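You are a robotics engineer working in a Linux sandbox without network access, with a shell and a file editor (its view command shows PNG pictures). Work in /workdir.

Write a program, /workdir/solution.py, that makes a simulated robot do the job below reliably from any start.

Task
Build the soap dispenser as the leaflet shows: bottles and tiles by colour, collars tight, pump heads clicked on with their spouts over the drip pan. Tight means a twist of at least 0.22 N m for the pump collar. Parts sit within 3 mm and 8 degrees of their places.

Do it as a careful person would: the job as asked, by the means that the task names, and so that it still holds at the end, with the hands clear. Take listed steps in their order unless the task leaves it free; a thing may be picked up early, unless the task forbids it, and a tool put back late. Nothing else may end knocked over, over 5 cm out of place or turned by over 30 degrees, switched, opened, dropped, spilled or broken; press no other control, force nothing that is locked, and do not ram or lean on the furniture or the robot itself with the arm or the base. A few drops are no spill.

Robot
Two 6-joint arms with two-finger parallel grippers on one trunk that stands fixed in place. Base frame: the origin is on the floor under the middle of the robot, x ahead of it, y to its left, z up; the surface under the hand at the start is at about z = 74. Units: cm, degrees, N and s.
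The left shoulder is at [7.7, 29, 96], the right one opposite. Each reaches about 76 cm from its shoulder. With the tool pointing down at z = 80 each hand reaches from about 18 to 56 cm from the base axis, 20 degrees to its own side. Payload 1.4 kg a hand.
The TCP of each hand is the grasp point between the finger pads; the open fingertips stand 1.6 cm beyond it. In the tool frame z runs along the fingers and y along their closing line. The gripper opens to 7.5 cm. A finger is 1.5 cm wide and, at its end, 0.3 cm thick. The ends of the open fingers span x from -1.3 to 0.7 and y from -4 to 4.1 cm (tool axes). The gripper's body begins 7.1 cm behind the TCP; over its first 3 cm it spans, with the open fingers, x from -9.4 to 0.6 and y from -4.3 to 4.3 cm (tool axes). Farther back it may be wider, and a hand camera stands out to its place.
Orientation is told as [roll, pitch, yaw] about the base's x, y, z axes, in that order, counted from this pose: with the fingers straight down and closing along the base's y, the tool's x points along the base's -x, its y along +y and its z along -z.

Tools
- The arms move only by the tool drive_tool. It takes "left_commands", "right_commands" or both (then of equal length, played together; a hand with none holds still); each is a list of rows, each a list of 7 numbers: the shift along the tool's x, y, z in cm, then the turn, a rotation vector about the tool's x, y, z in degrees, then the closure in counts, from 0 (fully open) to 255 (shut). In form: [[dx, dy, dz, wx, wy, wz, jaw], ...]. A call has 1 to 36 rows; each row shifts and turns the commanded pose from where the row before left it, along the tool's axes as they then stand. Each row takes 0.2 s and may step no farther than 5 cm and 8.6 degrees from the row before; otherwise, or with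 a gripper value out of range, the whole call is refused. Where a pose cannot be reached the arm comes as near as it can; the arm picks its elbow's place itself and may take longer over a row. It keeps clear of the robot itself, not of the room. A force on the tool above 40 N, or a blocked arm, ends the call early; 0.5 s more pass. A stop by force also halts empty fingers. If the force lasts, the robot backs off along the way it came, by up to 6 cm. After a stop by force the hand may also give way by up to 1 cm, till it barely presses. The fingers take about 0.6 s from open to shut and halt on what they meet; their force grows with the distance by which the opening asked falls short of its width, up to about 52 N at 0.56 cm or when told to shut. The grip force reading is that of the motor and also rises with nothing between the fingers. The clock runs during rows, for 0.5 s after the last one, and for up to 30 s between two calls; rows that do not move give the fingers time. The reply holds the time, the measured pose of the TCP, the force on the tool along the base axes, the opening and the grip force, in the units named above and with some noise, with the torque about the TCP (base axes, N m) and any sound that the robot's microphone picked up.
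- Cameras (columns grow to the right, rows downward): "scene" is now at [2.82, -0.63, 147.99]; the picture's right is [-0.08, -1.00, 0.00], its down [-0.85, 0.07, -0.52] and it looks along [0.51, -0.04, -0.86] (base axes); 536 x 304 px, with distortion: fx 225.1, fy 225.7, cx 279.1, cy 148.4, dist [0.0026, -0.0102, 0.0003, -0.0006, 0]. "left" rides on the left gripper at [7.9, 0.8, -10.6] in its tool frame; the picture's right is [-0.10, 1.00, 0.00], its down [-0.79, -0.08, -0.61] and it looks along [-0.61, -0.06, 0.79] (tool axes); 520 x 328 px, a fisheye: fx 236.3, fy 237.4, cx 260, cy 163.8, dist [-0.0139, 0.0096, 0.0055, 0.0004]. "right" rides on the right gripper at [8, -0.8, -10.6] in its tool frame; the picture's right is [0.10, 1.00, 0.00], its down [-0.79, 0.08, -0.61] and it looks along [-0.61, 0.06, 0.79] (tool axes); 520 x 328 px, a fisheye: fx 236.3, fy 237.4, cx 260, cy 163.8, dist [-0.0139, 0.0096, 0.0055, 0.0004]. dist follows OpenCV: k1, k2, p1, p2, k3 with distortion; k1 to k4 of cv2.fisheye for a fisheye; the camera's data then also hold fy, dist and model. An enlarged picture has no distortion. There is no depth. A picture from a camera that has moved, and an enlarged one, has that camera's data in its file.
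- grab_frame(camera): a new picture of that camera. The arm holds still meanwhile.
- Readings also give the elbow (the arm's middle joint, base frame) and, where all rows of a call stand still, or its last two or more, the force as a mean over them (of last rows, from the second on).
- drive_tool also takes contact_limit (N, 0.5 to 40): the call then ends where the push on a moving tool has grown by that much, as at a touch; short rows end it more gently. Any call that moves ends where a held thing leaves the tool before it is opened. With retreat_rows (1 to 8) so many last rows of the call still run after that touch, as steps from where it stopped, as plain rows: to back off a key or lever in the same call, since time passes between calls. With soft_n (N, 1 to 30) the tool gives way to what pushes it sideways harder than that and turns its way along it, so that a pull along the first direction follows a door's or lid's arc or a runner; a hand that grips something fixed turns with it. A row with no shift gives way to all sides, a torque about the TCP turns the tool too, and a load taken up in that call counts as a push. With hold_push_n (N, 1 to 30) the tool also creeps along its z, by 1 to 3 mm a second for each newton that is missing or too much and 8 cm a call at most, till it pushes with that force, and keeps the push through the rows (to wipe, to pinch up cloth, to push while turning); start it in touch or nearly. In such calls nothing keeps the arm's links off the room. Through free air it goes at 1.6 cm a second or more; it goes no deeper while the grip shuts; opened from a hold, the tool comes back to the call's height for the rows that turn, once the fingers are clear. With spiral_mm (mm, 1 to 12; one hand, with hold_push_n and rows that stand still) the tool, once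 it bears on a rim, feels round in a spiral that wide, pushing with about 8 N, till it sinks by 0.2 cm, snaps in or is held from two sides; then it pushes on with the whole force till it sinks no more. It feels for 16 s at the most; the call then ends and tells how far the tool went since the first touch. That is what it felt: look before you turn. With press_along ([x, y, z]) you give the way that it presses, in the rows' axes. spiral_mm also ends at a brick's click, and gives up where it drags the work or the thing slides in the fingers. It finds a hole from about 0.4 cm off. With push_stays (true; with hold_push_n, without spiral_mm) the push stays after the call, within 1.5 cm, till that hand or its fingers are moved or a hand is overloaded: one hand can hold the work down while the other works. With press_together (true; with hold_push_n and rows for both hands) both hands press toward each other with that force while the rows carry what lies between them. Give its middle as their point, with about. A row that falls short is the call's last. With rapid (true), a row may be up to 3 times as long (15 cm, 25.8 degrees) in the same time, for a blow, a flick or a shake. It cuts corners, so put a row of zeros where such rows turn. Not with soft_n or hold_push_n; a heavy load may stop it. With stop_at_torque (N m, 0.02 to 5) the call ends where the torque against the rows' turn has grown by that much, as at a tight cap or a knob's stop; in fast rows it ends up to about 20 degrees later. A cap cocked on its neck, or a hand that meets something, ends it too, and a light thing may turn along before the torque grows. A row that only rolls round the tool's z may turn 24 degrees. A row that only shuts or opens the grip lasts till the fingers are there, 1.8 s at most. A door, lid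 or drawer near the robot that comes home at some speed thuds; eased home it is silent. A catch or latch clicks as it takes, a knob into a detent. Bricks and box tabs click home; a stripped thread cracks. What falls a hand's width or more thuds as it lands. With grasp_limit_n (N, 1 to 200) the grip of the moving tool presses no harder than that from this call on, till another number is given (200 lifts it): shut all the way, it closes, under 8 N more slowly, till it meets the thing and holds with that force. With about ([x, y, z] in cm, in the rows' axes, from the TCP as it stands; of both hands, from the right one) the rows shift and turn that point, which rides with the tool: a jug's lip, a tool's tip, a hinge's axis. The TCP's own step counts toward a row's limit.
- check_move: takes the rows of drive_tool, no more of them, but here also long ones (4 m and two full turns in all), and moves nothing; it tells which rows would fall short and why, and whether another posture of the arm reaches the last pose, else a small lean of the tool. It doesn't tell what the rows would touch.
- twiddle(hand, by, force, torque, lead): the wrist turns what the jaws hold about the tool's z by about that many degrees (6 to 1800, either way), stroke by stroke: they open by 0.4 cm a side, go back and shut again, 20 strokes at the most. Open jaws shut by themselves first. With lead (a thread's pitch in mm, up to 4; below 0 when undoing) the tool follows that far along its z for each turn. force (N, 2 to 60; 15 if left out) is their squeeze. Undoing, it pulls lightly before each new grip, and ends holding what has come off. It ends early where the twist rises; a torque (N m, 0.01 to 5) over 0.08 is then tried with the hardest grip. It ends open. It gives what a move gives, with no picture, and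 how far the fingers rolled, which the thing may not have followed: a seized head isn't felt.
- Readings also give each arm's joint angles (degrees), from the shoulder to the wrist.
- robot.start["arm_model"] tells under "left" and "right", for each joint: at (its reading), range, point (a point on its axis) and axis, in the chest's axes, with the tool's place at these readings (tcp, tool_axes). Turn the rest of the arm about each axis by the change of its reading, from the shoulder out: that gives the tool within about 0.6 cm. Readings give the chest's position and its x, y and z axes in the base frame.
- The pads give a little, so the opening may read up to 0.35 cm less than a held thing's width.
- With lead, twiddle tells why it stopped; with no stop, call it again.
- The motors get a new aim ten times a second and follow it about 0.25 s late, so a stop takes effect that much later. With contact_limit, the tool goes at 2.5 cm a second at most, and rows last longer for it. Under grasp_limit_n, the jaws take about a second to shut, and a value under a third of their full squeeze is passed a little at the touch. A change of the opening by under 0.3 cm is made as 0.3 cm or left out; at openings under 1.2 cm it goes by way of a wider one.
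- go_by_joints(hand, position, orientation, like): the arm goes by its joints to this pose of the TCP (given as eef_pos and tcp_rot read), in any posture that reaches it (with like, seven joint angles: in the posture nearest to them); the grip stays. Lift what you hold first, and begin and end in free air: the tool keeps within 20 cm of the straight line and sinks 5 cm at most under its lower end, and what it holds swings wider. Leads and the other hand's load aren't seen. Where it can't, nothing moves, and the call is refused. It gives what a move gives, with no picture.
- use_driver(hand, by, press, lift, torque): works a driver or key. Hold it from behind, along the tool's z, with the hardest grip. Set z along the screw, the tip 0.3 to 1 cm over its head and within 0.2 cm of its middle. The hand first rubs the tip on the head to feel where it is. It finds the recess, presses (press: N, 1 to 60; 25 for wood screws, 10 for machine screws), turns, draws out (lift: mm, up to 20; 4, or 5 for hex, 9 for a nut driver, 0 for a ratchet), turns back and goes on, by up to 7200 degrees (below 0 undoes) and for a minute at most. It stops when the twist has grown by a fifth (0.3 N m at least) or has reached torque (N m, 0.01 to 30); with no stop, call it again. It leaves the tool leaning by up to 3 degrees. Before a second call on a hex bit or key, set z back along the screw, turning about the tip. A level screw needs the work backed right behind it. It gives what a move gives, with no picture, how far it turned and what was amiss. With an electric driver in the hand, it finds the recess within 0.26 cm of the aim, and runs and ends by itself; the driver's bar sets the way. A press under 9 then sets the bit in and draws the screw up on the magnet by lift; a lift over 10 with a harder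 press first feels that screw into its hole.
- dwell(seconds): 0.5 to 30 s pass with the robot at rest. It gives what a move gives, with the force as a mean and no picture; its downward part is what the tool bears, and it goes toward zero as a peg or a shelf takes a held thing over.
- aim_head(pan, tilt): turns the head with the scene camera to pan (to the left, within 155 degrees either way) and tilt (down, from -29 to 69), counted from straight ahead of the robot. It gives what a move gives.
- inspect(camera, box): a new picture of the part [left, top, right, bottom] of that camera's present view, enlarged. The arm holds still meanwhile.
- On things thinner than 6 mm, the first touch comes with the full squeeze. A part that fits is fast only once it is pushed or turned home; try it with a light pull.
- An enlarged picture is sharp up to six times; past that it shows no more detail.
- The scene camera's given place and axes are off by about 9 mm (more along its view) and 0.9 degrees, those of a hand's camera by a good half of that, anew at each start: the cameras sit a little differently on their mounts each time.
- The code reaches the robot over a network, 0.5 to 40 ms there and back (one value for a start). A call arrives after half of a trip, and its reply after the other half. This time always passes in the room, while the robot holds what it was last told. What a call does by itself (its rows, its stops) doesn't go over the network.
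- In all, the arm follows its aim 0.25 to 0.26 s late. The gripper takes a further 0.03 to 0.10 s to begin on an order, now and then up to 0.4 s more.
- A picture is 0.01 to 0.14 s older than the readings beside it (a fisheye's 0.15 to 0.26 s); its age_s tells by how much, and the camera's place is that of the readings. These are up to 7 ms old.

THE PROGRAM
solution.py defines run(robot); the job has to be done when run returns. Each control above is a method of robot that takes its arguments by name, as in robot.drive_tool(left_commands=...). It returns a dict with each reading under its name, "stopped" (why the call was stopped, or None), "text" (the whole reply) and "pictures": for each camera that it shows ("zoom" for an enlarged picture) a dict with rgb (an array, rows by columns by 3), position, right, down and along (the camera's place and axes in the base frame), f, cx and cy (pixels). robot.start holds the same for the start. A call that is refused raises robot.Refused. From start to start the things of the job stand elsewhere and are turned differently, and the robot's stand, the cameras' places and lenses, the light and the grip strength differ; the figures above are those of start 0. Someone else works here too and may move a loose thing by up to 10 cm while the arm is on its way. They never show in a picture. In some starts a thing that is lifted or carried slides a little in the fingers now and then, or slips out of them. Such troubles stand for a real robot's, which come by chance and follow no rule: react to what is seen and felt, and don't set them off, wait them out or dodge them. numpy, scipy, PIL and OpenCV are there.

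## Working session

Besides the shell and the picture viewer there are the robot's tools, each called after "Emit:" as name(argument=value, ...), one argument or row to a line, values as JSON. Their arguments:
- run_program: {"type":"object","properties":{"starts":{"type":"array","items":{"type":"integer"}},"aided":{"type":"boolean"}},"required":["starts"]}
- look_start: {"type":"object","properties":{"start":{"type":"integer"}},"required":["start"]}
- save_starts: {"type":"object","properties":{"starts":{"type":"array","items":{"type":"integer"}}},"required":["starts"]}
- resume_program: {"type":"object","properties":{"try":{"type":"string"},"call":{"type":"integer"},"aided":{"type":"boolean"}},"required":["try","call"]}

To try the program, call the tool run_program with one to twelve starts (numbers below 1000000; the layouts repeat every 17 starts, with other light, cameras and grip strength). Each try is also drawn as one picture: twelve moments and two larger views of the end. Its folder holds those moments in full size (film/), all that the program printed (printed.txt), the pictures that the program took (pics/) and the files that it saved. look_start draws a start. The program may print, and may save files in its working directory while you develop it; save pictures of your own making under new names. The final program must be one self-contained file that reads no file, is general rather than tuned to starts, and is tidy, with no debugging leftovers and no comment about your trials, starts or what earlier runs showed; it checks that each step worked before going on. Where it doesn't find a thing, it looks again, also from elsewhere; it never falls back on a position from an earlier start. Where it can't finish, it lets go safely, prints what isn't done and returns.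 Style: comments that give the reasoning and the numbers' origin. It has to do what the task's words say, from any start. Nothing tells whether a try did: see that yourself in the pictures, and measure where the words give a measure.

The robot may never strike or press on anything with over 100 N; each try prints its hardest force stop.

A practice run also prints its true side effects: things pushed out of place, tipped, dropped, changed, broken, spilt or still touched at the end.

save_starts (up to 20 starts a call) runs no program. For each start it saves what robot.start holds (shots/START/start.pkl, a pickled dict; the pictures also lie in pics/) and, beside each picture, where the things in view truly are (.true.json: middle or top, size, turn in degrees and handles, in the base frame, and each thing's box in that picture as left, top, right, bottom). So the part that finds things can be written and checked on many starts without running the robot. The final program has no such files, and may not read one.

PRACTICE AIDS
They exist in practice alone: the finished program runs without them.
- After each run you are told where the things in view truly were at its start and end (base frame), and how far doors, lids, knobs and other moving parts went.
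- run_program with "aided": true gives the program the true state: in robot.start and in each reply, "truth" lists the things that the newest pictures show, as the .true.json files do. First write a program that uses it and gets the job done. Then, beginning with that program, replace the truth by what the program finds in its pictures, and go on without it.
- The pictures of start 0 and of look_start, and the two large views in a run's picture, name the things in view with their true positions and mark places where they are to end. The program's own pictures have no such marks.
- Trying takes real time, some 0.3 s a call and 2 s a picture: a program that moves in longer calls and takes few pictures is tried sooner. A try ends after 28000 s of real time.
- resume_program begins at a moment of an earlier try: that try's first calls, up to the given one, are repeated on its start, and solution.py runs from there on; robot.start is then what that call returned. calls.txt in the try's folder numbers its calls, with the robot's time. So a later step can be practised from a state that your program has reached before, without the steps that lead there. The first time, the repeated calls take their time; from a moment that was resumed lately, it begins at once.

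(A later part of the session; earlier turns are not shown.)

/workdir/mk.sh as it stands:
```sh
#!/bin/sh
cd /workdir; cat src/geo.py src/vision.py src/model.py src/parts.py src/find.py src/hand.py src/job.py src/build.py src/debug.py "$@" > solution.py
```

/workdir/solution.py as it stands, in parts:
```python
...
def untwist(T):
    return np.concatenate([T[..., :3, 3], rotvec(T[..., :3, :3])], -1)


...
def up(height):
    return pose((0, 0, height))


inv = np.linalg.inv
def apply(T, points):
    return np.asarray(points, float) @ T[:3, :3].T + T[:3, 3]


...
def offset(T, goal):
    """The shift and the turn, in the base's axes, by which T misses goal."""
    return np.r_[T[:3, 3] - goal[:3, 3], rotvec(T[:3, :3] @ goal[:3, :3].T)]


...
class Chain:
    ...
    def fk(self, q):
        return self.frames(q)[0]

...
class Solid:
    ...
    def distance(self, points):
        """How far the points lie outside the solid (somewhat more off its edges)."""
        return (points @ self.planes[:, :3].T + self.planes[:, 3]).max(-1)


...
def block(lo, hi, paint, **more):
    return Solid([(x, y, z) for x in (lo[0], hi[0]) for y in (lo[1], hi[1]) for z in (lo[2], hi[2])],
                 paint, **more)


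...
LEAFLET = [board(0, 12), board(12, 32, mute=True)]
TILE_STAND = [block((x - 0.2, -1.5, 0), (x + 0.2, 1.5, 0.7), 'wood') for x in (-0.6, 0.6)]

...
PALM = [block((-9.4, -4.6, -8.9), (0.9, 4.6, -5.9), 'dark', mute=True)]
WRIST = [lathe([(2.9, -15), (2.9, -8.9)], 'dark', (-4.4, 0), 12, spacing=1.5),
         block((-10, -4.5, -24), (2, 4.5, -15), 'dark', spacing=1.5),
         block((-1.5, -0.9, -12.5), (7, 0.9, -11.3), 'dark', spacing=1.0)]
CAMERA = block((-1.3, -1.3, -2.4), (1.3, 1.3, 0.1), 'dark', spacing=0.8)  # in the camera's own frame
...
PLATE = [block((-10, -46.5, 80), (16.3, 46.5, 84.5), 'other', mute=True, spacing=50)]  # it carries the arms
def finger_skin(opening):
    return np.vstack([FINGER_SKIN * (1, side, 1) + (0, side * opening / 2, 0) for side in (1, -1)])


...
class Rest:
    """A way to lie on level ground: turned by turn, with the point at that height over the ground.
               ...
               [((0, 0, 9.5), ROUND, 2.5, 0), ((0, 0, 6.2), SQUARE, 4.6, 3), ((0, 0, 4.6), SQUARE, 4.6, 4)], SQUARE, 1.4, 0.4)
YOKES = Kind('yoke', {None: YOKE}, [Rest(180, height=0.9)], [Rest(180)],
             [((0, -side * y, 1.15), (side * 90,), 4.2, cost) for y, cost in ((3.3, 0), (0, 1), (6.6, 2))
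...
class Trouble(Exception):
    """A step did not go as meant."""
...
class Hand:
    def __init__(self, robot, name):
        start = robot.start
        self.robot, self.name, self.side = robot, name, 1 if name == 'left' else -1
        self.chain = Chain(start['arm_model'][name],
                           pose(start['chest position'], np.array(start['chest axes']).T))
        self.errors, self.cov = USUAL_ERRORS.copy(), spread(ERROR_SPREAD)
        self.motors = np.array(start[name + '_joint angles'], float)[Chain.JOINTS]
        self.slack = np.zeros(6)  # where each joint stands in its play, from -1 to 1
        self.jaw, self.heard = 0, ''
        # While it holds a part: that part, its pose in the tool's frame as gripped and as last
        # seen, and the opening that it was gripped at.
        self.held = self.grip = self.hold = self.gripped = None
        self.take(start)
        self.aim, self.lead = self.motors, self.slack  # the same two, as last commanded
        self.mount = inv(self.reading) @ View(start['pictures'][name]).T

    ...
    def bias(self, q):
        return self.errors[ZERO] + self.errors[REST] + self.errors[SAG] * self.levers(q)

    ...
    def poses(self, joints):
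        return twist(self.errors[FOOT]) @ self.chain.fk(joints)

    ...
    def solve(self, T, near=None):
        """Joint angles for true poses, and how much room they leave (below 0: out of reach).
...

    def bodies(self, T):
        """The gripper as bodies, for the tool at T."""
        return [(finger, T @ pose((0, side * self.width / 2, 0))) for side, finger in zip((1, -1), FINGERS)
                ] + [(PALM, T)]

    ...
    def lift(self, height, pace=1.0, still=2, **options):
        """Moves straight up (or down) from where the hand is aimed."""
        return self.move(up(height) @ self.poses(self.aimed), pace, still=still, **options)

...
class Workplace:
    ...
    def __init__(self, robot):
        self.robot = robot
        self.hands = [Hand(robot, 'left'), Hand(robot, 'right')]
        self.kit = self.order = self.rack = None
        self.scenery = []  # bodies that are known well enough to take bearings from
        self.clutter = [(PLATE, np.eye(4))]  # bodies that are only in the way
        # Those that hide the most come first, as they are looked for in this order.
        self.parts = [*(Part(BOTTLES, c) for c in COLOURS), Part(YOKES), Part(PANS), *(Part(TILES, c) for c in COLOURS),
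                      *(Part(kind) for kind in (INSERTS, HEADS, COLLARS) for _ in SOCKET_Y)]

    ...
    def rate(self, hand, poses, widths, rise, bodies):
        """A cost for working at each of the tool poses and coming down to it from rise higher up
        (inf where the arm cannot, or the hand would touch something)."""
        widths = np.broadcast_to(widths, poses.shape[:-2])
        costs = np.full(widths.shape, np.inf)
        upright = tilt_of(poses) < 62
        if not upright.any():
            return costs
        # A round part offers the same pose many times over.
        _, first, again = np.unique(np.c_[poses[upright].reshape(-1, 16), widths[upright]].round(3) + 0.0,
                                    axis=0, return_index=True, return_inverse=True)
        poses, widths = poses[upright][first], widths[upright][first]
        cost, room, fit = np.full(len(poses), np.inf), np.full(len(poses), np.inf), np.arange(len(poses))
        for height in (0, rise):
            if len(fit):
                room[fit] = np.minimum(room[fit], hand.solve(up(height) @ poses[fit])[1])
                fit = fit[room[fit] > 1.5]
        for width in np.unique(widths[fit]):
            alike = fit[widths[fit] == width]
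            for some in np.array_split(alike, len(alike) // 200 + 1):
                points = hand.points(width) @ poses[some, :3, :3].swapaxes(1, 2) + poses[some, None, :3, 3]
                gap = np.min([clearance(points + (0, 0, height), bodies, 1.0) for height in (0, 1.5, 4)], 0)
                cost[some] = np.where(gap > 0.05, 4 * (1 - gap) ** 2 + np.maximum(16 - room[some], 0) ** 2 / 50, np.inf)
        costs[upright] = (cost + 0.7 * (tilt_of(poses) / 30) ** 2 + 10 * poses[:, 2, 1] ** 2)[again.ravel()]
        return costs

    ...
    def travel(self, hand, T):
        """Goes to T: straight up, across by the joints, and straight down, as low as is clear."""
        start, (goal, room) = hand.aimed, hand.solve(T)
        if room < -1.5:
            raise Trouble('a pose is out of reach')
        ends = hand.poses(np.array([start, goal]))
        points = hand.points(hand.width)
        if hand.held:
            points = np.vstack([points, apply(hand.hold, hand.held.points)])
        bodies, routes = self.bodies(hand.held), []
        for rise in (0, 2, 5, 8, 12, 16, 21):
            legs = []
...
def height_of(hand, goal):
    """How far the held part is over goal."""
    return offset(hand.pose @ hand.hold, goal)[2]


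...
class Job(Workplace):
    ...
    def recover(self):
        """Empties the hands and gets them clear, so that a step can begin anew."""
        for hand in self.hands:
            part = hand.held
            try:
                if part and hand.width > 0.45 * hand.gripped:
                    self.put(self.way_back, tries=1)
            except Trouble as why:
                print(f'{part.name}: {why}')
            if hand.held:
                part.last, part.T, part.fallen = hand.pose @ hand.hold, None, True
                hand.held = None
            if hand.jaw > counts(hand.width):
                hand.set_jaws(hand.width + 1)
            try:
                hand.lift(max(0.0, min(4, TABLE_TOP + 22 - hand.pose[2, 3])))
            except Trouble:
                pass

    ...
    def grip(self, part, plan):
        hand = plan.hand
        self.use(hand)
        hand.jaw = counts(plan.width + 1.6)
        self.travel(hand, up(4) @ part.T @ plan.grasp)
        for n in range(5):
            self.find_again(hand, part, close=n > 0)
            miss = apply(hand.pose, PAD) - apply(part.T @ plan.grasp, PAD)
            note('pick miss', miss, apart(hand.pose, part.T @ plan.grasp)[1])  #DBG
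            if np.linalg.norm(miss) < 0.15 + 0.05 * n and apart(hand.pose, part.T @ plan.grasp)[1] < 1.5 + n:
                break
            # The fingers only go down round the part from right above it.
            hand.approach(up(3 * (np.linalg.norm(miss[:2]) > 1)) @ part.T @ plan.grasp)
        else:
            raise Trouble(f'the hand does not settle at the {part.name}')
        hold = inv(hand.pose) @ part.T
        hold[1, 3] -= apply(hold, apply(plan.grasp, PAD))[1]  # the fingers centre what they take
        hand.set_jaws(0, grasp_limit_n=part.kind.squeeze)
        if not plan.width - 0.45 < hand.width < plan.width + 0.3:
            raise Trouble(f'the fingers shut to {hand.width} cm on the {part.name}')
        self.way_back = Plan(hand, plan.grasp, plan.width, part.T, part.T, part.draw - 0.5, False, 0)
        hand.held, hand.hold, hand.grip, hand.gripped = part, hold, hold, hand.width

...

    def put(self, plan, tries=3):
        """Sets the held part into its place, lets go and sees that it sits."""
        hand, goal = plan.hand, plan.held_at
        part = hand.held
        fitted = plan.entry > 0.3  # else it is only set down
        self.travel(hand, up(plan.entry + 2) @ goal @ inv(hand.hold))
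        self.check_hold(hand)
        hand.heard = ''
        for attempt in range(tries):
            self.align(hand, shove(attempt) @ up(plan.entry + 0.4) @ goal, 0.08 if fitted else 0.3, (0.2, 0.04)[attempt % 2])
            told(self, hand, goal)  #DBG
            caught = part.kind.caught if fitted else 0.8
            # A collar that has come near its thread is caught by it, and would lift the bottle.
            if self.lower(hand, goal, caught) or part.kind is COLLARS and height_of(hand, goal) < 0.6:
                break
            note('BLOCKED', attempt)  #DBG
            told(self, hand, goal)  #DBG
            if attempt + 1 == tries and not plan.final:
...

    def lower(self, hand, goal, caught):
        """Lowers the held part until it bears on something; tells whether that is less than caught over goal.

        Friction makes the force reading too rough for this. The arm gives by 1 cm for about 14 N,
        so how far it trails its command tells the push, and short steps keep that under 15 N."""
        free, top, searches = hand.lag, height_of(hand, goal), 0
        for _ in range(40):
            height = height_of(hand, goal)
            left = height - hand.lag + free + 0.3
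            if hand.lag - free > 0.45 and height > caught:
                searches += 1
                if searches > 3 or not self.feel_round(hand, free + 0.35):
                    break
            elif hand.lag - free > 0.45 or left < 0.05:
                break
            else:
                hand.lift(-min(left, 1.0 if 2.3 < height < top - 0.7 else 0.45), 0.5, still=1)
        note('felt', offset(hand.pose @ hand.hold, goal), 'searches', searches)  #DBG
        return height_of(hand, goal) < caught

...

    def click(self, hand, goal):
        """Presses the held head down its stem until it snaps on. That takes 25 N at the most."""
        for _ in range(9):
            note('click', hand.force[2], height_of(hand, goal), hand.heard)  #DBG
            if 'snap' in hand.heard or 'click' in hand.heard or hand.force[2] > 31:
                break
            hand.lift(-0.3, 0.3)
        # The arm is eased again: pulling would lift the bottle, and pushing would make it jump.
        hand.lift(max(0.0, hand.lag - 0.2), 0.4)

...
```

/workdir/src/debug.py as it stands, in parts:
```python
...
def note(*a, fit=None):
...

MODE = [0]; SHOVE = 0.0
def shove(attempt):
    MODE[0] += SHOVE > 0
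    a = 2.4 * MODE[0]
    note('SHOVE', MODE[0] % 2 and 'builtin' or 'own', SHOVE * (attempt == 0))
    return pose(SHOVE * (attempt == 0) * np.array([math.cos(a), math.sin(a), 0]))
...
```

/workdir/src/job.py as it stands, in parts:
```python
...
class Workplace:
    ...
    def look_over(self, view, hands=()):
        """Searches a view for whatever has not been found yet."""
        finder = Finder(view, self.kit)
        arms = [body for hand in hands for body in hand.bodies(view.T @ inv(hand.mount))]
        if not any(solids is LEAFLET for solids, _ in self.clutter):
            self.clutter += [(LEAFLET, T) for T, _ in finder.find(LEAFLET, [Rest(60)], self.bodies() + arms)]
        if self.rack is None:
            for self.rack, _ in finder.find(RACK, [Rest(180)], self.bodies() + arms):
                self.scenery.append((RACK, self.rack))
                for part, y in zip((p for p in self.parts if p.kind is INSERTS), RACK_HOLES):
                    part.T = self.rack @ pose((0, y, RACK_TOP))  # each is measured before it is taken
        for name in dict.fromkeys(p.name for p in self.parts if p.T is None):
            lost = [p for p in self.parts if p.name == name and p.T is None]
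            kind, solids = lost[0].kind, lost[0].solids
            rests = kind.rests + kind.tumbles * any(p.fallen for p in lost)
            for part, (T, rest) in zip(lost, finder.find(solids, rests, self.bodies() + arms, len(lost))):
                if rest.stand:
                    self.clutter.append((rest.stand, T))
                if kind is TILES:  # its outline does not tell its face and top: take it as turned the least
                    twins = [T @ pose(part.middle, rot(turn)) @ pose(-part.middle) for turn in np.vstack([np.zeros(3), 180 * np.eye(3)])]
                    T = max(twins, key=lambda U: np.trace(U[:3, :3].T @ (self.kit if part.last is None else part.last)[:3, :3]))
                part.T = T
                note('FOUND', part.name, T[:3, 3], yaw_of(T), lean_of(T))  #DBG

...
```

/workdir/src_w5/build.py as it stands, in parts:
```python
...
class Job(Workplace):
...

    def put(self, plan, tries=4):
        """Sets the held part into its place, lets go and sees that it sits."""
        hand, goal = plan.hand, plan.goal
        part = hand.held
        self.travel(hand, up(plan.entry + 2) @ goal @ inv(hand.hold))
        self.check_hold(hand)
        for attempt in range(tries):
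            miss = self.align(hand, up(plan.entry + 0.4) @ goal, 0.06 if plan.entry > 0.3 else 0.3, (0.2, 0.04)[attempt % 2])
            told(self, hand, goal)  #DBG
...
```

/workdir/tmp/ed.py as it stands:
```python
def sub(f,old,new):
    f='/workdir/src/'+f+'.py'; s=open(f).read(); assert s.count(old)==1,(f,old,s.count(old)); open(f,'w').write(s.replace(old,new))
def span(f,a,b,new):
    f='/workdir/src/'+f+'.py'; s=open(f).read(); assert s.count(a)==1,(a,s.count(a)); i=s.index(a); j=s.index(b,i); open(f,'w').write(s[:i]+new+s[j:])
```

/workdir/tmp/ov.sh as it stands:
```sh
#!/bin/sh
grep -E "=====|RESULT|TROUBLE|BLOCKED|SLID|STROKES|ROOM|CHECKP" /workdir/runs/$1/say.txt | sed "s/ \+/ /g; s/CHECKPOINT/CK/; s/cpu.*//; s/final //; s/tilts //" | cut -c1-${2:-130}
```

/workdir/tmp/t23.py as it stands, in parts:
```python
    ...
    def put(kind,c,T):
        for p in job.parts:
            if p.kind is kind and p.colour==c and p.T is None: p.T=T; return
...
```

```bash
cd /workdir && cp -r src src_w6 && cat > tmp/t27.py <<'EOF'
import re,glob,sys
import numpy as np
for run in sys.argv[1:]:
    L=open(f'runs/{run}/say.txt').read().split('\n'); name=''
    for i,l in enumerate(L):
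        if '=====' in l: name=' '.join(l.split()[2:5])
        if ' felt ' in l:
            j=i-1; seq=[]
            while ' align ' not in L[j]: j-=1
            k=j
            while '   >' not in L[k]: k-=1
            for m in [k]+list(range(j,i)):
                if '   >' in L[m]:
                    a=re.findall(r'\[([^\]]*)\]',L[m]); f=lambda s:[float(x) for x in s.split()]
                    seq.append('%.2f/%.0f'%(f(a[1])[2],f(a[3])[2]))
            h=float(re.findall(r'\[([^\]]*)\]',l)[0].split()[2])
            print(name[:18].ljust(18),'h%.2f'%h,' '.join(seq[:1]+['..']+seq[1:][-9:]))
EOF
python3 tmp/t27.py 022_start16 | cut -c1-140
```

```text
green tile left    h-0.11 0.14/2 .. 0.13/1 0.17/2 0.15/2 0.39/6
pink tile left     h0.69 -0.08/0 .. 0.45/4 0.36/7 0.59/6 0.45/6 0.62/8 0.46/7 0.68/9 0.54/7 0.72/10
pink tile left     h0.02 -0.03/0 .. -0.10/-1 -0.10/0 0.12/1 0.22/5
orange tile left   h-0.05 0.05/1 .. 0.05/0 0.35/3 0.72/8 0.41/5 0.03/0 -0.05/-0 0.22/3 0.28/4
drip pan left      h-0.09 -0.03/1 .. -0.03/0 0.05/0 0.19/5
green bottle left  h-0.06 0.11/-0 .. 0.13/0 0.25/1 0.28/2 0.10/0 0.33/4
pink bottle left   h-0.11 0.07/1 .. 0.09/-0 0.17/0 0.12/1 0.09/1 0.33/6
orange bottle left h1.31 -0.00/1 .. 0.51/2 0.52/2 0.56/6 0.54/2 0.59/2 0.62/2 0.60/4 0.66/1 0.73/5
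orange bottle left h-0.06 0.25/1 .. 0.27/1 0.17/0 0.19/-0 0.22/-2 0.46/5 0.56/6
yoke left final    h-0.02 0.06/-0 .. -0.12/1 -0.00/-1 0.03/-1 -0.12/-0 -0.18/0 -0.13/-1 0.10/1 0.35/4 0.43/4
green pump insert  h0.11 0.23/-0 .. 0.13/-1 0.05/-1 0.26/-0 0.32/1 0.35/-0 0.28/-1 0.30/2 0.34/-0 0.60/-0
pink pump insert   h0.14 -0.13/2 .. 0.18/2 0.27/2 0.33/1 0.12/1 0.02/-0 -0.03/0 0.18/1 0.16/0 0.31/1
orange pump insert h-0.02 -0.13/1 .. -0.09/1 0.02/1 -0.06/0 -0.09/2 -0.23/-0 -0.08/2 -0.16/2 -0.04/-0 0.15/4
green collar left  h-0.01 0.11/1 .. 0.19/1 0.24/1 0.19/0 0.22/-1 0.34/2 0.32/2 0.33/1 0.35/2
pink collar right  h0.26 -0.27/0 .. -0.18/1 -0.36/0 -0.26/1 -0.19/0 -0.04/1 0.02/2 0.28/4 -0.31/8 0.33/12
orange collar righ h0.01 0.14/-2 .. -0.08/1 -0.01/1 0.07/-1 0.21/0 0.02/1 0.18/3 0.17/4 0.46/6
green pump head    h0.63 -0.10/1 .. 0.07/2 0.30/2 0.59/5
pink pump head     h-0.10 0.23/1 .. 0.14/2 0.18/-0 0.43/5
```

```bash
cd /workdir && cat > tmp/p.py <<'EOF'
exec(open('/workdir/tmp/ed.py').read())
span('build','    def lower(self','    def click(', '''    def lower(self, hand, goal, caught):
        """Lowers the held part until it bears on something; tells whether that is less than caught over goal.

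        The push shows in the force reading, which friction blurs by 2.5 N, and in how far the soft
        arm trails its command. Some 7 N slide a part down a lead-in; short steps keep it under 15."""
        top = height_of(hand, goal)
        for _ in range(40):
            height = height_of(hand, goal)
            left = height - hand.lag + 0.5
            if left < 0.05 or max(hand.force[2], 9 * hand.lag) > (7 if height > caught else 4.5):
                break
            hand.lift(-min(left, 1.0 if 2.3 < height < top - 0.7 else 0.45), 0.5, still=1)
        note('felt', offset(hand.pose @ hand.hold, goal))  #DBG
        return height_of(hand, goal) < caught

''')
sub('build','shove(attempt) @ ','')
sub('build','def put(self, plan, tries=3)','def put(self, plan, tries=4)')
s=open('/workdir/src/debug.py').read(); open('/workdir/src/debug.py','w').write(s[:s.index('MODE = [0]')])
sub('model',"TILE_STAND = [","YOKE_STAND = [block((-2.15, y - 0.37, -0.9), (2.15, y + 0.37, 0), 'wood', mute=True) for y in (-7.45, 7.45)]\nTILE_STAND = [")
sub('parts',"[Rest(180, height=0.9)]","[Rest(180, height=0.9, stand=YOKE_STAND)]")
sub('hand','''    def bodies(self, T):
        """The gripper''','''    def plate_gap(self, q):
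        """How far the hand keeps from the robot's own plate, both truly and as the robot reckons it."""
        points = np.vstack([finger_skin(6)[::8], PALM[0].points[::8], WRIST[2].points, apply(self.mount, CAMERA.points)])
        T = self.chain.fk(np.array([q, q - self.bias(q)]))
        return PLATE[0].distance(points @ T[..., :3, :3].swapaxes(-1, -2) + T[..., None, :3, 3]).min((0, -1))

    def bodies(self, T):
        """The gripper''')
sub('job','''                room[fit] = np.minimum(room[fit], hand.solve(up(height) @ poses[fit])[1])
                fit = fit[room[fit] > 1.5]
''','''                q, there = hand.solve(up(height) @ poses[fit])
                near = (there > 1.5) & (poses[fit, 0, 3] < 36)  # a centimetre from the plate counts as 10 degrees
                there[near] = np.minimum(there[near], 10 * hand.plate_gap(q[near]) - 3)
                room[fit] = np.minimum(room[fit], there)
                fit = fit[room[fit] > 1.5]
''')
sub('job','''        costs[upright] = (cost + 0.7''','''        for T in hand.mishaps:
            miss = untwist(inv(T) @ poses)
            cost += 8 * np.exp(-((poses - T)[:, :2, 3] ** 2).sum(1) / 5 ** 2 - (miss[:, 3:] ** 2).sum(1) / 20 ** 2)
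        costs[upright] = (cost + 0.7''')
sub('job','''        start, (goal, room) = hand.aimed, hand.solve(T)
''','''        self.errand = hand, T
        start, (goal, room) = hand.aimed, hand.solve(T)
''')
sub('job','''        self.kit = self.order = self.rack = None
''','''        self.kit = self.order = self.rack = None
        self.errand = None  # the hand that travelled last, and where to
''')
sub('hand','''        self.jaw, self.heard = 0, \'\'
''','''        self.jaw, self.heard = 0, \'\'
        self.mishaps = []  # poses in which something went wrong; later plans shun them
''')
sub('build','''        """Empties the hands and gets them clear, so that a step can begin anew."""
''','''        """Empties the hands and gets them clear, so that a step can begin anew, and in another way."""
        hand, T = self.errand
        hand.mishaps.append(T)
''')
sub('build','''                break
            # The fingers only go''','''                break
            if n and miss[2] > 0.3 and hand.lag > 0.4 and hand.force[2] > 6:
                raise Trouble(f'the fingers meet something beside the {part.name}')
            # The fingers only go''')
EOF
python3 tmp/p.py && ./mk.sh && python3 -c "import ast;ast.parse(open('solution.py').read())"; cat tmp/t23.py; grep -n "stand" src/find.py
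```

```text
# planner offline on the truth of a start
exec(open('tmp/load.py').read())
import time
def setup(s):
    rb=FakeRobot(s); job=Job(rb); tr=rb.truth
    fs=glob.glob(f'runs/01[56]_start{s}/data.pkl')
    if fs:
        d=pickle.load(open(fs[0],'rb')); tt={}
        for r in d['head']+[d['whole']]+[h[3] for h in d['hand']]:
            for t in r['truth']+tr: tt[(t['name'],round(t['centre'][0]),round(t['centre'][1]))]=t
        tr=list(tt.values())
    Y=[t for t in tr if 'yoke' in t['name']][0]['centre']
    K=job.kit=pose((Y[0]+14.5,Y[1],74.9)); job.order=COLOURS; job.scenery=kit_bodies(K,COLOURS)+[(RACK,K@pose((3,-26,0)))]
    job.clutter+=[(TILE_STAND,K@pose((-10,y,0))) for y in (17.4,25.2,33)]+[(LEAFLET,K@pose((14,0,-0.9)))]
    def put(kind,c,T):
        for p in job.parts:
            if p.kind is kind and p.colour==c and p.T is None: p.T=T; return
    for t in tr:
        n=t['name']; c=n.split()[0]; x,y,z=t['centre']; R=rot([0,0,t['yaw']+90]); T=pose((x,y,t['foot_top_z'][0]),R)
        if 'bottle' in n:
            if t['tilt']>45: T=pose((x,y,z))@spin(t['yaw']+LY)@pose(R=rot([0,90,0]))@pose((0,0,-5.3))
            put(BOTTLES,c,T)
        elif 'tile' in n: put(TILES,c,T)
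        elif 'yoke' in n: put(YOKES,None,pose((x,y,75.8),R))
        elif 'pan' in n: put(PANS,None,T)
        elif 'insert' in n: put(INSERTS,None,pose((x,y,74.9+RACK_TOP)))
        elif 'collar' in n: put(COLLARS,None,T)
        elif 'head' in n: put(HEADS,None,T@pose((2.1,0,0)))
    job.find_kit=lambda:None; job.take_bearings=lambda h:None; job.search_by_hand=lambda d:None
    def nosearch(d): pass
    job.search=nosearch
    job.prepare(); return job
LY=float(os.environ.get('LY',0))
if __name__=='__main__':
  for s in map(int,sys.argv[1:]):
    job=setup(s); out=[]; t0=time.time()
    def pick(part,plan): out.append(f'ROOM {part.name} {part.T[:3,3]} {plan.cost:.0f} tilt {tilt_of(part.T@plan.grasp):.0f}'); part.T=plan.goal
    job.pick=pick; job.put=lambda plan:None; job.make_room(); out.append(f'{time.time()-t0:.0f}s')
    for seat in sorted(job.seats,key=lambda s:(['tile','drip pan','bottle','yoke','pump insert','collar','pump head'].index(s.kind.name),any(s.suits(p) and p.colour and p.T is not None and lean_of(p.T)>8 for p in job.parts))):
        if os.environ.get('ONLY') and os.environ['ONLY'] not in seat.name: continue
        txt=seat.kind.name.split()[-1][:3]
        try:
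            for k in range(4):
                t=time.time(); part,plan=job.choose(seat)
                txt+=f' {plan.hand.name[0]}{tilt_of(part.T@plan.grasp):.0f}/{tilt_of(plan.goal@plan.grasp):.0f}:{plan.cost:.0f}'+(f'({time.time()-t:.0f}s)' if time.time()-t>3 else '')
                part.T=plan.goal
                if plan.final: part.built=True; seat.part=part; break
            if seat.kind is COLLARS:
                h,T,a,b=job.strokes(seat); txt+=f' [{h.name[0]}{tilt_of(T):.0f} {b-a}]'; part.T=up(-0.7)@part.T
        except Trouble as e: txt+=' !!'+str(e)[:8]
        out.append(txt)
    print(s,flush=True,end=' '); print(round(time.time()-t0),' | '.join(out))
173:                edges = outline(view, [(solids, T)], [(rest.stand, T)], gap=max(4, 1.2 * radius), whole=True)
182:                # What has its middle at the mat's very edge still stands on the mat.
199:                fit = Fit([self.view], [(solids + rest.stand, T)], known, pose(apply(T, middles[0])), spread(spreads), small=True)
```

```bash
cd /workdir && python3 - <<'EOF'
exec(open('/workdir/tmp/ed.py').read())
sub('job',"kind.tumbles * any(p.fallen for p in lost)","kind.tumbles * any(p.last is not None for p in lost)")
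EOF
(python3 tmp/t23.py 10 11 > tmp/o1.txt 2>&1 &  python3 tmp/t23.py 12 2 > tmp/o2.txt 2>&1; wait); cat tmp/o1.txt tmp/o2.txt | cut -c1-900
```

```text
10 37 5s | til r28/28:7 | til l10/10:7 | til r28/28:7 | pan l15/15:12 r10/10:6 | bot l20/20:4 | bot r20/20:4 | bot l35/35:6 | yok r10/10:3 | ins r20/20:6 | ins r20/20:6 | ins r20/20:6 | col r10/10:4(6s) [r10 120] | col r0/0:4 [r10 120] | col r0/0:4 [r0 120] | hea r10/10:6 | hea r0/0:8 | hea !!it is no
11 86 4s | til r28/28:7 | til l20/20:10 | til r28/28:7 | pan r10/10:11 | bot l20/20:4 | bot r20/20:4 | bot l35/35:6 | yok r10/10:3 | ins r20/20:6 | ins r20/20:6 | ins r20/20:6 | col r10/10:4(6s) [r10 120] | col r0/0:4(4s) [r10 120] | col r0/0:4 [r0 120] | hea r15/15:11(33s) r10/10:5 | hea r15/15:14(17s) r10/10:5 | hea !!it is no
12 34 4s | til r28/28:7 | til l10/10:6 | til r28/28:7 | pan r10/10:6 | bot l20/20:4 | bot r20/20:4 | bot l33/60:14 | yok r10/10:3 | ins r20/20:6 | ins r20/20:6 | ins r20/20:6 | col r10/10:4(6s) [r10 120] | col r0/0:4(3s) [r10 120] | col r0/0:4 [r0 120] | hea r10/10:9 | hea r0/0:7 | hea !!it is no
2 36 5s | til l28/28:6 | til l0/0:5 | til l28/28:8 | pan l0/0:7 | bot l10/10:4 | bot l20/20:4 | bot l28/28:5 | yok l20/20:4 | ins r35/35:7 | ins r28/28:6 | ins r28/28:6 | col r28/28:6(6s) [l20 120] | col r20/20:5(4s) [l28 120] | col r42/42:7 [r20 120] | hea l35/35:7 | hea r20/20:9 | hea !!it is no
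```

```bash
cd /workdir && ./mk.sh; rm -rf runs/00[1-9]_* runs/01[0-4]_*
```

```text
(no output)
```

Emit:
run_program(
  starts=[17,18,24,25,27,28,29,33],
  aided=true,
)

```text
start 17: the program ran to its end; ended at 1249 s after 848 calls; force stops 0; side effects: none; picture: runs/024_start17/film.png
truly, at the start (base frame, cm): green refill bottle middle [65.4, 21.3, 79.3], turned -139.0 degrees; green name tile middle [42.5, 12.4, 76.4], turned -90.0 degrees; pump insert middle [55.5, -25.5, 82.1], turned -90.0 degrees; pink refill bottle middle [57.0, 15.5, 80.2], turned 159.0 degrees; pink name tile middle [42.5, 28.0, 76.4], turned -90.0 degrees; pump insert middle [55.5, -31.0, 82.1], turned -90.0 degrees; orange refill bottle middle [58.1, 29.2, 80.2], turned -87.0 degrees; orange name tile middle [42.5, 20.2, 76.4], turned -90.0 degrees; pump insert middle [55.5, -36.5, 82.1], turned -90.0 degrees; black yoke middle [38.0, -5.0, 76.2], turned -90.0 degrees; steel drip pan middle [38.3, 25.4, 75.6], turned 85.0 degrees; pump collar middle [52.1, -19.9, 75.9], turned -164.0 degrees; pump head middle [30.3, -21.2, 75.8], turned -78.0 degrees; pump collar middle [47.7, -29.3, 75.9], turned 66.0 degrees; pump head middle [33.4, -30.4, 75.8], turned -62.0 degrees; pump collar middle [43.6, -42.9, 75.9], turned -175.0 degrees
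truly, at the end (base frame, cm): green refill bottle middle [52.6, 1.5, 81.8], turned 180.0 degrees; green name tile middle [48.8, 1.5, 78.0], turned -90.0 degrees; pump insert middle [52.6, 1.6, 83.7], turned -89.0 degrees; pink refill bottle middle [52.6, -5.0, 81.8], turned 180.0 degrees; pink name tile middle [48.8, -5.0, 78.0], turned -90.0 degrees; pump insert middle [52.5, -5.0, 83.7], turned -88.0 degrees; orange refill bottle middle [52.6, -11.6, 81.8], turned -91.0 degrees; orange name tile middle [48.8, -11.6, 78.0], turned -90.0 degrees; pump insert middle [52.6, -11.6, 83.7], turned -95.0 degrees; black yoke middle [52.6, -5.1, 84.9], turned -90.0 degrees; steel drip pan middle [45.4, -4.9, 77.2], turned -90.0 degrees; pump collar middle [52.6, -11.6, 86.6], turned -162.0 degrees; pump head middle [50.5, 1.6, 90.1], turned -91.0 degrees; pump collar middle [52.6, 1.5, 86.6], turned 70.0 degrees; pump head middle [50.4, -5.0, 90.1], turned -89.0 degrees; pump collar middle [52.6, -5.0, 86.6], turned 96.0 degrees
The dispenser is built.

start 18: the program ran to its end; ended at 1209 s after 818 calls; force stops 0; side effects: none; picture: runs/024_start18/film.png
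truly, at the start (base frame, cm): green refill bottle middle [54.0, 20.2, 80.2], turned -90.0 degrees; green name tile middle [42.5, 12.4, 76.4], turned -90.0 degrees; pump insert middle [55.5, -25.5, 82.1], turned -90.0 degrees; pink refill bottle middle [54.0, 12.4, 80.2], turned -90.0 degrees; pink name tile middle [42.5, 28.0, 76.4], turned -90.0 degrees; pump insert middle [55.5, -31.0, 82.1], turned -90.0 degrees; orange refill bottle middle [68.6, 22.6, 76.3], turned 90.0 degrees; orange name tile middle [42.5, 20.2, 76.4], turned -90.0 degrees; pump insert middle [55.5, -36.5, 82.1], turned -90.0 degrees; black yoke middle [38.0, -5.0, 76.2], turned -90.0 degrees; steel drip pan middle [34.0, 20.0, 75.6], turned -90.0 degrees; pump collar middle [50.7, -21.1, 75.9], turned -148.0 degrees; pump head middle [34.1, -23.4, 75.8], turned -113.0 degrees; pump collar middle [50.5, -37.3, 75.9], turned -4.0 degrees; pump head middle [40.0, -36.2, 75.8], turned 139.0 degrees; pump collar middle [50.0, -43.3, 75.9], turned 50.0 degrees
truly, at the end (base frame, cm): green refill bottle middle [52.6, 1.5, 81.8], turned -90.0 degrees; green name tile middle [48.7, 1.6, 78.0], turned -90.0 degrees; pump insert middle [52.5, -5.1, 83.7], turned -44.0 degrees; pink refill bottle middle [52.5, -5.1, 81.8], turned -90.0 degrees; pink name tile middle [48.8, -4.9, 78.0], turned -90.0 degrees; pump insert middle [52.6, -11.6, 83.7], turned -68.0 degrees; orange refill bottle middle [52.6, -11.6, 81.8], turned 90.0 degrees; orange name tile middle [48.8, -11.6, 78.0], turned -90.0 degrees; pump insert middle [52.6, 1.6, 83.7], turned -16.0 degrees; black yoke middle [52.5, -5.1, 84.9], turned -90.0 degrees; steel drip pan middle [45.4, -5.0, 77.2], turned -90.0 degrees; pump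 collar middle [52.6, -11.6, 86.6], turned -160.0 degrees; pump head middle [50.4, 1.6, 90.1], turned -90.0 degrees; pump collar middle [52.5, -5.1, 86.6], turned -20.0 degrees; pump head middle [50.5, -11.6, 90.1], turned -90.0 degrees; pump collar middle [52.6, 1.5, 86.6], turned 37.0 degrees
green pump head: the pump head is not where it was
The dispenser is built.

start 24: the program ran to its end; ended at 1232 s after 859 calls; force stops 0; side effects: none; picture: runs/024_start24/film.png
truly, at the start (base frame, cm): green refill bottle middle [59.0, 20.2, 80.2], turned -90.0 degrees; green name tile middle [47.5, 12.4, 76.4], turned -90.0 degrees; pump insert middle [60.5, -25.5, 82.1], turned -90.0 degrees; pink refill bottle middle [59.0, 12.4, 80.2], turned -90.0 degrees; pink name tile middle [47.5, 28.0, 76.4], turned -90.0 degrees; pump insert middle [60.5, -31.0, 82.1], turned -90.0 degrees; orange refill bottle middle [55.1, 32.5, 80.2], turned 66.0 degrees; orange name tile middle [47.5, 20.2, 76.4], turned -90.0 degrees; pump insert middle [60.5, -36.5, 82.1], turned -90.0 degrees; black yoke middle [43.0, -5.0, 76.2], turned -90.0 degrees; steel drip pan middle [44.1, 19.1, 75.6], turned 90.0 degrees; pump collar middle [51.0, -24.0, 75.9], turned -90.0 degrees; pump head middle [40.9, -24.0, 75.8], turned -90.0 degrees; pump collar middle [51.0, -31.0, 75.9], turned -90.0 degrees; pump head middle [37.6, -30.3, 75.8], turned 157.0 degrees; pump collar middle [54.3, -43.5, 75.9], turned 171.0 degrees
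truly, at the end (base frame, cm): green refill bottle middle [57.6, 1.6, 81.8], turned -90.0 degrees; green name tile middle [53.8, 1.7, 78.0], turned -90.0 degrees; pump insert middle [57.5, -11.6, 83.7], turned -76.0 degrees; pink refill bottle middle [57.6, -5.0, 81.8], turned -90.0 degrees; pink name tile middle [53.8, -4.9, 78.0], turned -90.0 degrees; pump insert middle [57.5, -5.0, 83.7], turned -46.0 degrees; orange refill bottle middle [57.5, -11.6, 81.8], turned 90.0 degrees; orange name tile middle [53.8, -11.6, 78.0], turned -90.0 degrees; pump insert middle [57.6, 1.7, 83.7], turned -22.0 degrees; black yoke middle [57.6, -5.0, 84.9], turned -91.0 degrees; steel drip pan middle [50.4, -5.0, 77.2], turned 90.0 degrees; pump collar middle [57.6, -5.0, 86.6], turned -88.0 degrees; pump head middle [55.3, -11.6, 90.1], turned -90.0 degrees; pump collar middle [57.5, -11.6, 86.6], turned -130.0 degrees; pump head middle [55.4, 1.6, 90.1], turned -89.0 degrees; pump collar middle [57.6, 1.6, 86.6], turned -115.0 degrees
orange collar: the collar is not where it was
The dispenser is built.

start 25: the program ran to its end; ended at 371 s after 188 calls; force stops 0; side effects: none; picture: runs/024_start25/film.png
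truly, at the start (base frame, cm): green refill bottle middle [49.4, 20.4, 80.2], turned -103.0 degrees; green name tile middle [42.5, 7.4, 76.4], turned -90.0 degrees; pump insert middle [55.5, -30.5, 82.1], turned -90.0 degrees; pink refill bottle middle [50.5, 8.5, 80.2], turned 116.0 degrees; pink name tile middle [42.5, 23.0, 76.4], turned -90.0 degrees; pump insert middle [55.5, -36.0, 82.1], turned -90.0 degrees; orange refill bottle middle [64.0, 26.3, 79.7], turned 129.0 degrees; orange name tile middle [42.5, 15.2, 76.4], turned -90.0 degrees; pump insert middle [55.5, -41.5, 82.1], turned -90.0 degrees; black yoke middle [38.0, -10.0, 76.2], turned -90.0 degrees; steel drip pan middle [33.3, 19.7, 75.6], turned 66.0 degrees; pump collar middle [46.3, -26.8, 75.9], turned 125.0 degrees; pump head middle [30.3, -26.7, 75.8], turned -9.0 degrees; pump collar middle [44.9, -34.9, 75.9], turned 77.0 degrees; pump head middle [35.9, -36.0, 75.8], turned -90.0 degrees; pump collar middle [39.6, -48.1, 75.9], turned -98.0 degrees
truly, at the end (base frame, cm): green refill bottle middle [49.4, 20.4, 80.2], turned -103.0 degrees; green name tile middle [48.7, -3.5, 78.0], turned -89.0 degrees; pump insert middle [55.5, -30.5, 82.1], turned -90.0 degrees; pink refill bottle middle [50.5, 8.5, 80.2], turned 116.0 degrees; pink name tile middle [48.7, -10.0, 78.0], turned -90.0 degrees; pump insert middle [55.5, -36.0, 82.1], turned -90.0 degrees; orange refill bottle middle [64.0, 26.3, 79.7], turned 129.0 degrees; orange name tile middle [40.0, 15.1, 75.1], turned -85.0 degrees; pump insert middle [55.5, -41.5, 82.1], turned -90.0 degrees; black yoke middle [38.0, -10.0, 76.2], turned -90.0 degrees; steel drip pan middle [33.3, 19.7, 75.6], turned 66.0 degrees;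 pump collar middle [46.3, -26.8, 75.9], turned 125.0 degrees; pump head middle [30.3, -26.7, 75.8], turned -9.0 degrees; pump collar middle [44.9, -34.9, 75.9], turned 77.0 degrees; pump head middle [35.9, -36.0, 75.8], turned -90.0 degrees; pump collar middle [39.6, -48.1, 75.9], turned -98.0 degrees
orange tile: the hand does not settle at the orange tile
orange tile: a pose is out of reach
orange tile: the orange tile is not where it was
orange tile: no hand can take it there
orange tile: no hand can take it there
orange tile: no hand can take it there
orange tile: no hand can take it there
Not done: orange tile, drip pan, green bottle, pink bottle, orange bottle, yoke, green pump insert, pink pump insert, orange pump insert, green collar, pink collar, orange collar, green pump head, pink pump head, orange pump head

start 27: the program ran to its end; ended at 1242 s after 844 calls; force stops 0; side effects: none; picture: runs/024_start27/film.png
truly, at the start (base frame, cm): green refill bottle middle [48.9, 16.4, 80.2], turned -94.0 degrees; green name tile middle [32.5, 7.4, 76.4], turned -90.0 degrees; pump insert middle [45.5, -30.5, 82.1], turned -90.0 degrees; pink refill bottle middle [38.3, 8.3, 80.2], turned -66.0 degrees; pink name tile middle [32.5, 23.0, 76.4], turned -90.0 degrees; pump insert middle [45.5, -36.0, 82.1], turned -90.0 degrees; orange refill bottle middle [42.3, 24.5, 80.2], turned 86.0 degrees; orange name tile middle [32.5, 15.2, 76.4], turned -90.0 degrees; pump insert middle [45.5, -41.5, 82.1], turned -90.0 degrees; black yoke middle [28.0, -10.0, 76.2], turned -90.0 degrees; steel drip pan middle [23.1, 20.0, 75.6], turned -85.0 degrees; pump collar middle [36.0, -29.0, 75.9], turned -90.0 degrees; pump head middle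 [30.7, -27.2, 75.8], turned -171.0 degrees; pump collar middle [36.4, -34.3, 75.9], turned -19.0 degrees; pump head middle [21.5, -39.3, 75.8], turned -88.0 degrees; pump collar middle [34.6, -41.7, 75.9], turned -155.0 degrees
truly, at the end (base frame, cm): green refill bottle middle [42.5, -3.4, 81.8], turned -91.0 degrees; green name tile middle [38.7, -3.4, 78.0], turned -90.0 degrees; pump insert middle [42.6, -3.5, 83.7], turned -83.0 degrees; pink refill bottle middle [42.5, -10.0, 81.8], turned -91.0 degrees; pink name tile middle [38.7, -10.0, 78.0], turned -90.0 degrees; pump insert middle [42.5, -10.1, 83.7], turned -118.0 degrees; orange refill bottle middle [42.6, -16.7, 81.8], turned 90.0 degrees; orange name tile middle [38.7, -16.6, 78.0], turned -90.0 degrees; pump insert middle [42.5, -16.7, 83.7], turned -150.0 degrees; black yoke middle [42.5, -10.0, 84.9], turned -91.0 degrees; steel drip pan middle [35.4, -10.0, 77.2], turned -90.0 degrees; pump collar middle [42.5, -10.0, 86.6], turned -102.0 degrees; pump head middle [40.4, -16.7, 90.1], turned -90.0 degrees; pump collar middle [42.6, -16.7, 86.6], turned -17.0 degrees; pump head middle [40.4, -10.1, 90.1], turned -91.0 degrees; pump collar middle [42.5, -3.4, 86.6], turned -108.0 degrees
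pink pump insert: it does not sit right
pink pump head: the pump head is not where it was
The dispenser is built.

start 28: the program ran to its end; ended at 422 s after 269 calls; force stops 0; side effects: none; picture: runs/024_start28/film.png
truly, at the start (base frame, cm): green refill bottle middle [43.3, 18.1, 80.2], turned 11.0 degrees; green name tile middle [32.5, 7.4, 76.4], turned -90.0 degrees; pump insert middle [45.5, -30.5, 82.1], turned -90.0 degrees; pink refill bottle middle [44.0, 7.4, 80.2], turned -90.0 degrees; pink name tile middle [32.5, 23.0, 76.4], turned -90.0 degrees; pump insert middle [45.5, -36.0, 82.1], turned -90.0 degrees; orange refill bottle middle [39.4, 28.8, 80.2], turned 155.0 degrees; orange name tile middle [32.5, 15.2, 76.4], turned -90.0 degrees; pump insert middle [45.5, -41.5, 82.1], turned -90.0 degrees; black yoke middle [28.0, -10.0, 76.2], turned -90.0 degrees; steel drip pan middle [22.6, 16.5, 75.6], turned -134.0 degrees; pump collar middle [36.0, -29.0, 75.9], turned -90.0 degrees; pump head middle [23.4, -30.5, 75.8], turned 76.0 degrees; pump collar middle [37.5, -34.7, 75.9], turned -2.0 degrees; pump head middle [18.6, -40.8, 75.8], turned -92.0 degrees; pump collar middle [36.3, -47.2, 75.9], turned -27.0 degrees
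truly, at the end (base frame, cm): green refill bottle middle [43.3, 18.1, 80.2], turned 11.0 degrees; green name tile middle [38.7, -3.4, 78.0], turned -90.0 degrees; pump insert middle [45.5, -30.5, 82.1], turned -90.0 degrees; pink refill bottle middle [44.0, 7.4, 80.2], turned -90.0 degrees; pink name tile middle [38.7, -9.8, 78.4], turned -90.0 degrees; pump insert middle [45.5, -36.0, 82.1], turned -90.0 degrees; orange refill bottle middle [39.4, 28.8, 80.2], turned 155.0 degrees; orange name tile middle [38.7, -16.6, 78.0], turned -90.0 degrees; pump insert middle [45.5, -41.5, 82.1], turned -90.0 degrees; black yoke middle [28.0, -10.0, 76.2], turned -90.0 degrees; steel drip pan middle [35.4, -14.2, 77.5], turned -90.0 degrees; pump collar middle [36.0, -29.0, 75.9], turned -90.0 degrees; pump head middle [23.4, -30.5, 75.8], turned 76.0 degrees; pump collar middle [37.5, -34.7, 75.9], turned -2.0 degrees; pump head middle [18.6, -40.8, 75.8], turned -92.0 degrees; pump collar middle [36.3, -47.2, 75.9], turned -27.0 degrees
drip pan: a pose is out of reach
drip pan: it does not sit right
drip pan: it does not sit right
drip pan: the drip pan is not where it was
drip pan: the drip pan is not where it was
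drip pan: the drip pan is not where it was
drip pan: the drip pan is not where it was
Not done: drip pan, green bottle, pink bottle, orange bottle, yoke, green pump insert, pink pump insert, orange pump insert, green collar, pink collar, orange collar, green pump head, pink pump head, orange pump head

start 29: the program ran to its end; ended at 1194 s after 794 calls; force stops 0; side effects: none; picture: runs/024_start29/film.png
truly, at the start (base frame, cm): green refill bottle middle [44.0, 15.2, 80.2], turned -90.0 degrees; green name tile middle [32.5, 7.4, 76.4], turned -90.0 degrees; pump insert middle [45.5, -30.5, 82.1], turned -90.0 degrees; pink refill bottle middle [39.0, 8.3, 80.2], turned -5.0 degrees; pink name tile middle [32.5, 23.0, 76.4], turned -90.0 degrees; pump insert middle [45.5, -36.0, 82.1], turned -90.0 degrees; orange refill bottle middle [56.5, 15.0, 76.3], turned 74.0 degrees; orange name tile middle [32.5, 15.2, 76.4], turned -90.0 degrees; pump insert middle [45.5, -41.5, 82.1], turned -90.0 degrees; black yoke middle [28.0, -10.0, 76.2], turned -90.0 degrees; steel drip pan middle [24.0, 15.0, 75.6], turned -90.0 degrees; pump collar middle [35.8, -27.8, 75.9], turned -102.0 degrees; pump head middle [25.9, -29.0, 75.8], turned -90.0 degrees; pump collar middle [33.5, -37.9, 75.9], turned 57.0 degrees; pump head middle [27.1, -37.4, 75.8], turned 169.0 degrees; pump collar middle [29.5, -44.3, 75.9], turned -114.0 degrees
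truly, at the end (base frame, cm): green refill bottle middle [42.5, -3.4, 81.8], turned -1.0 degrees; green name tile middle [38.7, -3.3, 78.0], turned -90.0 degrees; pump insert middle [42.4, -3.4, 83.7], turned -109.0 degrees; pink refill bottle middle [42.5, -10.0, 81.8], turned -1.0 degrees; pink name tile middle [38.7, -9.9, 78.0], turned -90.0 degrees; pump insert middle [42.4, -10.0, 83.7], turned -89.0 degrees; orange refill bottle middle [42.5, -16.6, 81.8], turned 89.0 degrees; orange name tile middle [38.7, -16.6, 78.0], turned -90.0 degrees; pump insert middle [42.5, -16.6, 83.7], turned -91.0 degrees; black yoke middle [42.4, -10.1, 84.9], turned -90.0 degrees; steel drip pan middle [35.4, -10.0, 77.2], turned -90.0 degrees; pump collar middle [42.5, -10.0, 86.6], turned -113.0 degrees; pump head middle [40.3, -10.0, 90.1], turned -91.0 degrees; pump collar middle [42.5, -3.4, 86.6], turned 107.0 degrees; pump head middle [40.3, -3.4, 90.1], turned -90.0 degrees; pump collar middle [42.5, -16.6, 86.6], turned -125.0 degrees
The dispenser is built.

start 33: the program ran to its end; ended at 1366 s after 904 calls; force stops 0; side effects: none; picture: runs/024_start33/film.png
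truly, at the start (base frame, cm): green refill bottle middle [69.3, 29.4, 79.3], turned 90.0 degrees; green name tile middle [47.5, 22.4, 76.4], turned -90.0 degrees; pump insert middle [60.5, -15.5, 82.1], turned -90.0 degrees; pink refill bottle middle [53.2, 21.9, 80.2], turned 115.0 degrees; pink name tile middle [47.5, 38.0, 76.4], turned -90.0 degrees; pump insert middle [60.5, -21.0, 82.1], turned -90.0 degrees; orange refill bottle middle [58.3, 42.9, 80.2], turned -119.0 degrees; orange name tile middle [47.5, 30.2, 76.4], turned -90.0 degrees; pump insert middle [60.5, -26.5, 82.1], turned -90.0 degrees; black yoke middle [43.0, 5.0, 76.2], turned -90.0 degrees; steel drip pan middle [39.6, 35.6, 75.6], turned -113.0 degrees; pump collar middle [50.2, -10.2, 75.9], turned -54.0 degrees; pump head middle [39.3, -9.9, 75.8], turned 91.0 degrees; pump collar middle [51.0, -21.0, 75.9], turned -90.0 degrees; pump head middle [40.9, -21.0, 75.8], turned -90.0 degrees; pump collar middle [48.6, -30.8, 75.9], turned 147.0 degrees
truly, at the end (base frame, cm): green refill bottle middle [57.6, 11.6, 81.8], turned 90.0 degrees; green name tile middle [53.8, 11.7, 78.0], turned -90.0 degrees; pump insert middle [57.6, 11.6, 83.7], turned -26.0 degrees; pink refill bottle middle [57.6, 5.0, 81.8], turned -180.0 degrees; pink name tile middle [53.8, 5.1, 78.0], turned -90.0 degrees; pump insert middle [57.6, 5.0, 83.7], turned -32.0 degrees; orange refill bottle middle [57.6, -1.5, 81.8], turned -90.0 degrees; orange name tile middle [53.7, -1.5, 78.0], turned -90.0 degrees; pump insert middle [57.6, -1.5, 83.7], turned -25.0 degrees; black yoke middle [57.6, 5.1, 84.9], turned -91.0 degrees; steel drip pan middle [50.4, 5.0, 77.2], turned 90.0 degrees; pump collar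 middle [57.6, 11.6, 86.6], turned -66.0 degrees; pump head middle [55.5, 5.0, 90.1], turned -90.0 degrees; pump collar middle [57.6, -1.5, 86.6], turned -59.0 degrees; pump head middle [55.5, 11.7, 90.2], turned -91.0 degrees; pump collar middle [57.6, 5.0, 86.6], turned -178.0 degrees
orange pump head: a pose is out of reach
The dispenser is built.
```

```bash
cd /workdir; ls runs | tail -9; tmp/ov.sh 024_start25 | head -30
```

```text
023_start11
024_start17
024_start18
024_start24
024_start25
024_start27
024_start28
024_start29
024_start33
71 CK 38 green tile 
71 ===== green tile left True 27.99 28.0 cost 5.45 [49.41 -2.67 76.45] 
95 RESULT green tile True [-0.01 -0.05 0.02 -0.19 -0.05 0.36] 
95 CK 65 pink tile 
95 ===== pink tile left True 34.99 35.0 cost 7.2 [49.36 -9.27 76.45] 
124 RESULT pink tile True [ 0.02 0.05 0.04 -0.1 -0.1 0.15] 
124 CK 95 orange tile 
124 ===== orange tile right True 35.0 35.0 cost 6.25 [ 49.32 -15.87 76.45] 
151 TROUBLE orange tile the hand does not settle at the orange tile 
155 CK 116 orange tile 
155 ===== orange tile left True 48.37 48.0 cost 10.56 [ 49.32 -15.87 76.45] 
179 SLID [ 0.05 0.02 -0.35 1.12 -17.43 0.99] 
179 TROUBLE orange tile a pose is out of reach 
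191 BLOCKED 0 
194 RESULT orange tile True [-0.12 -0.03 0.77 -0.22 -1.51 1.21] 
197 CK 149 orange tile 
197 ===== orange tile right True 49.91 48.0 cost 12.16 [ 49.32 -15.87 76.45] 
211 TROUBLE orange tile the orange tile is not where it was 
215 CK 159 orange tile 
256 TROUBLE orange tile no hand can take it there 
259 CK 172 orange tile 
292 TROUBLE orange tile no hand can take it there 
295 CK 177 orange tile 
328 TROUBLE orange tile no hand can take it there 
331 CK 182 orange tile 
364 TROUBLE orange tile no hand can take it there 
```

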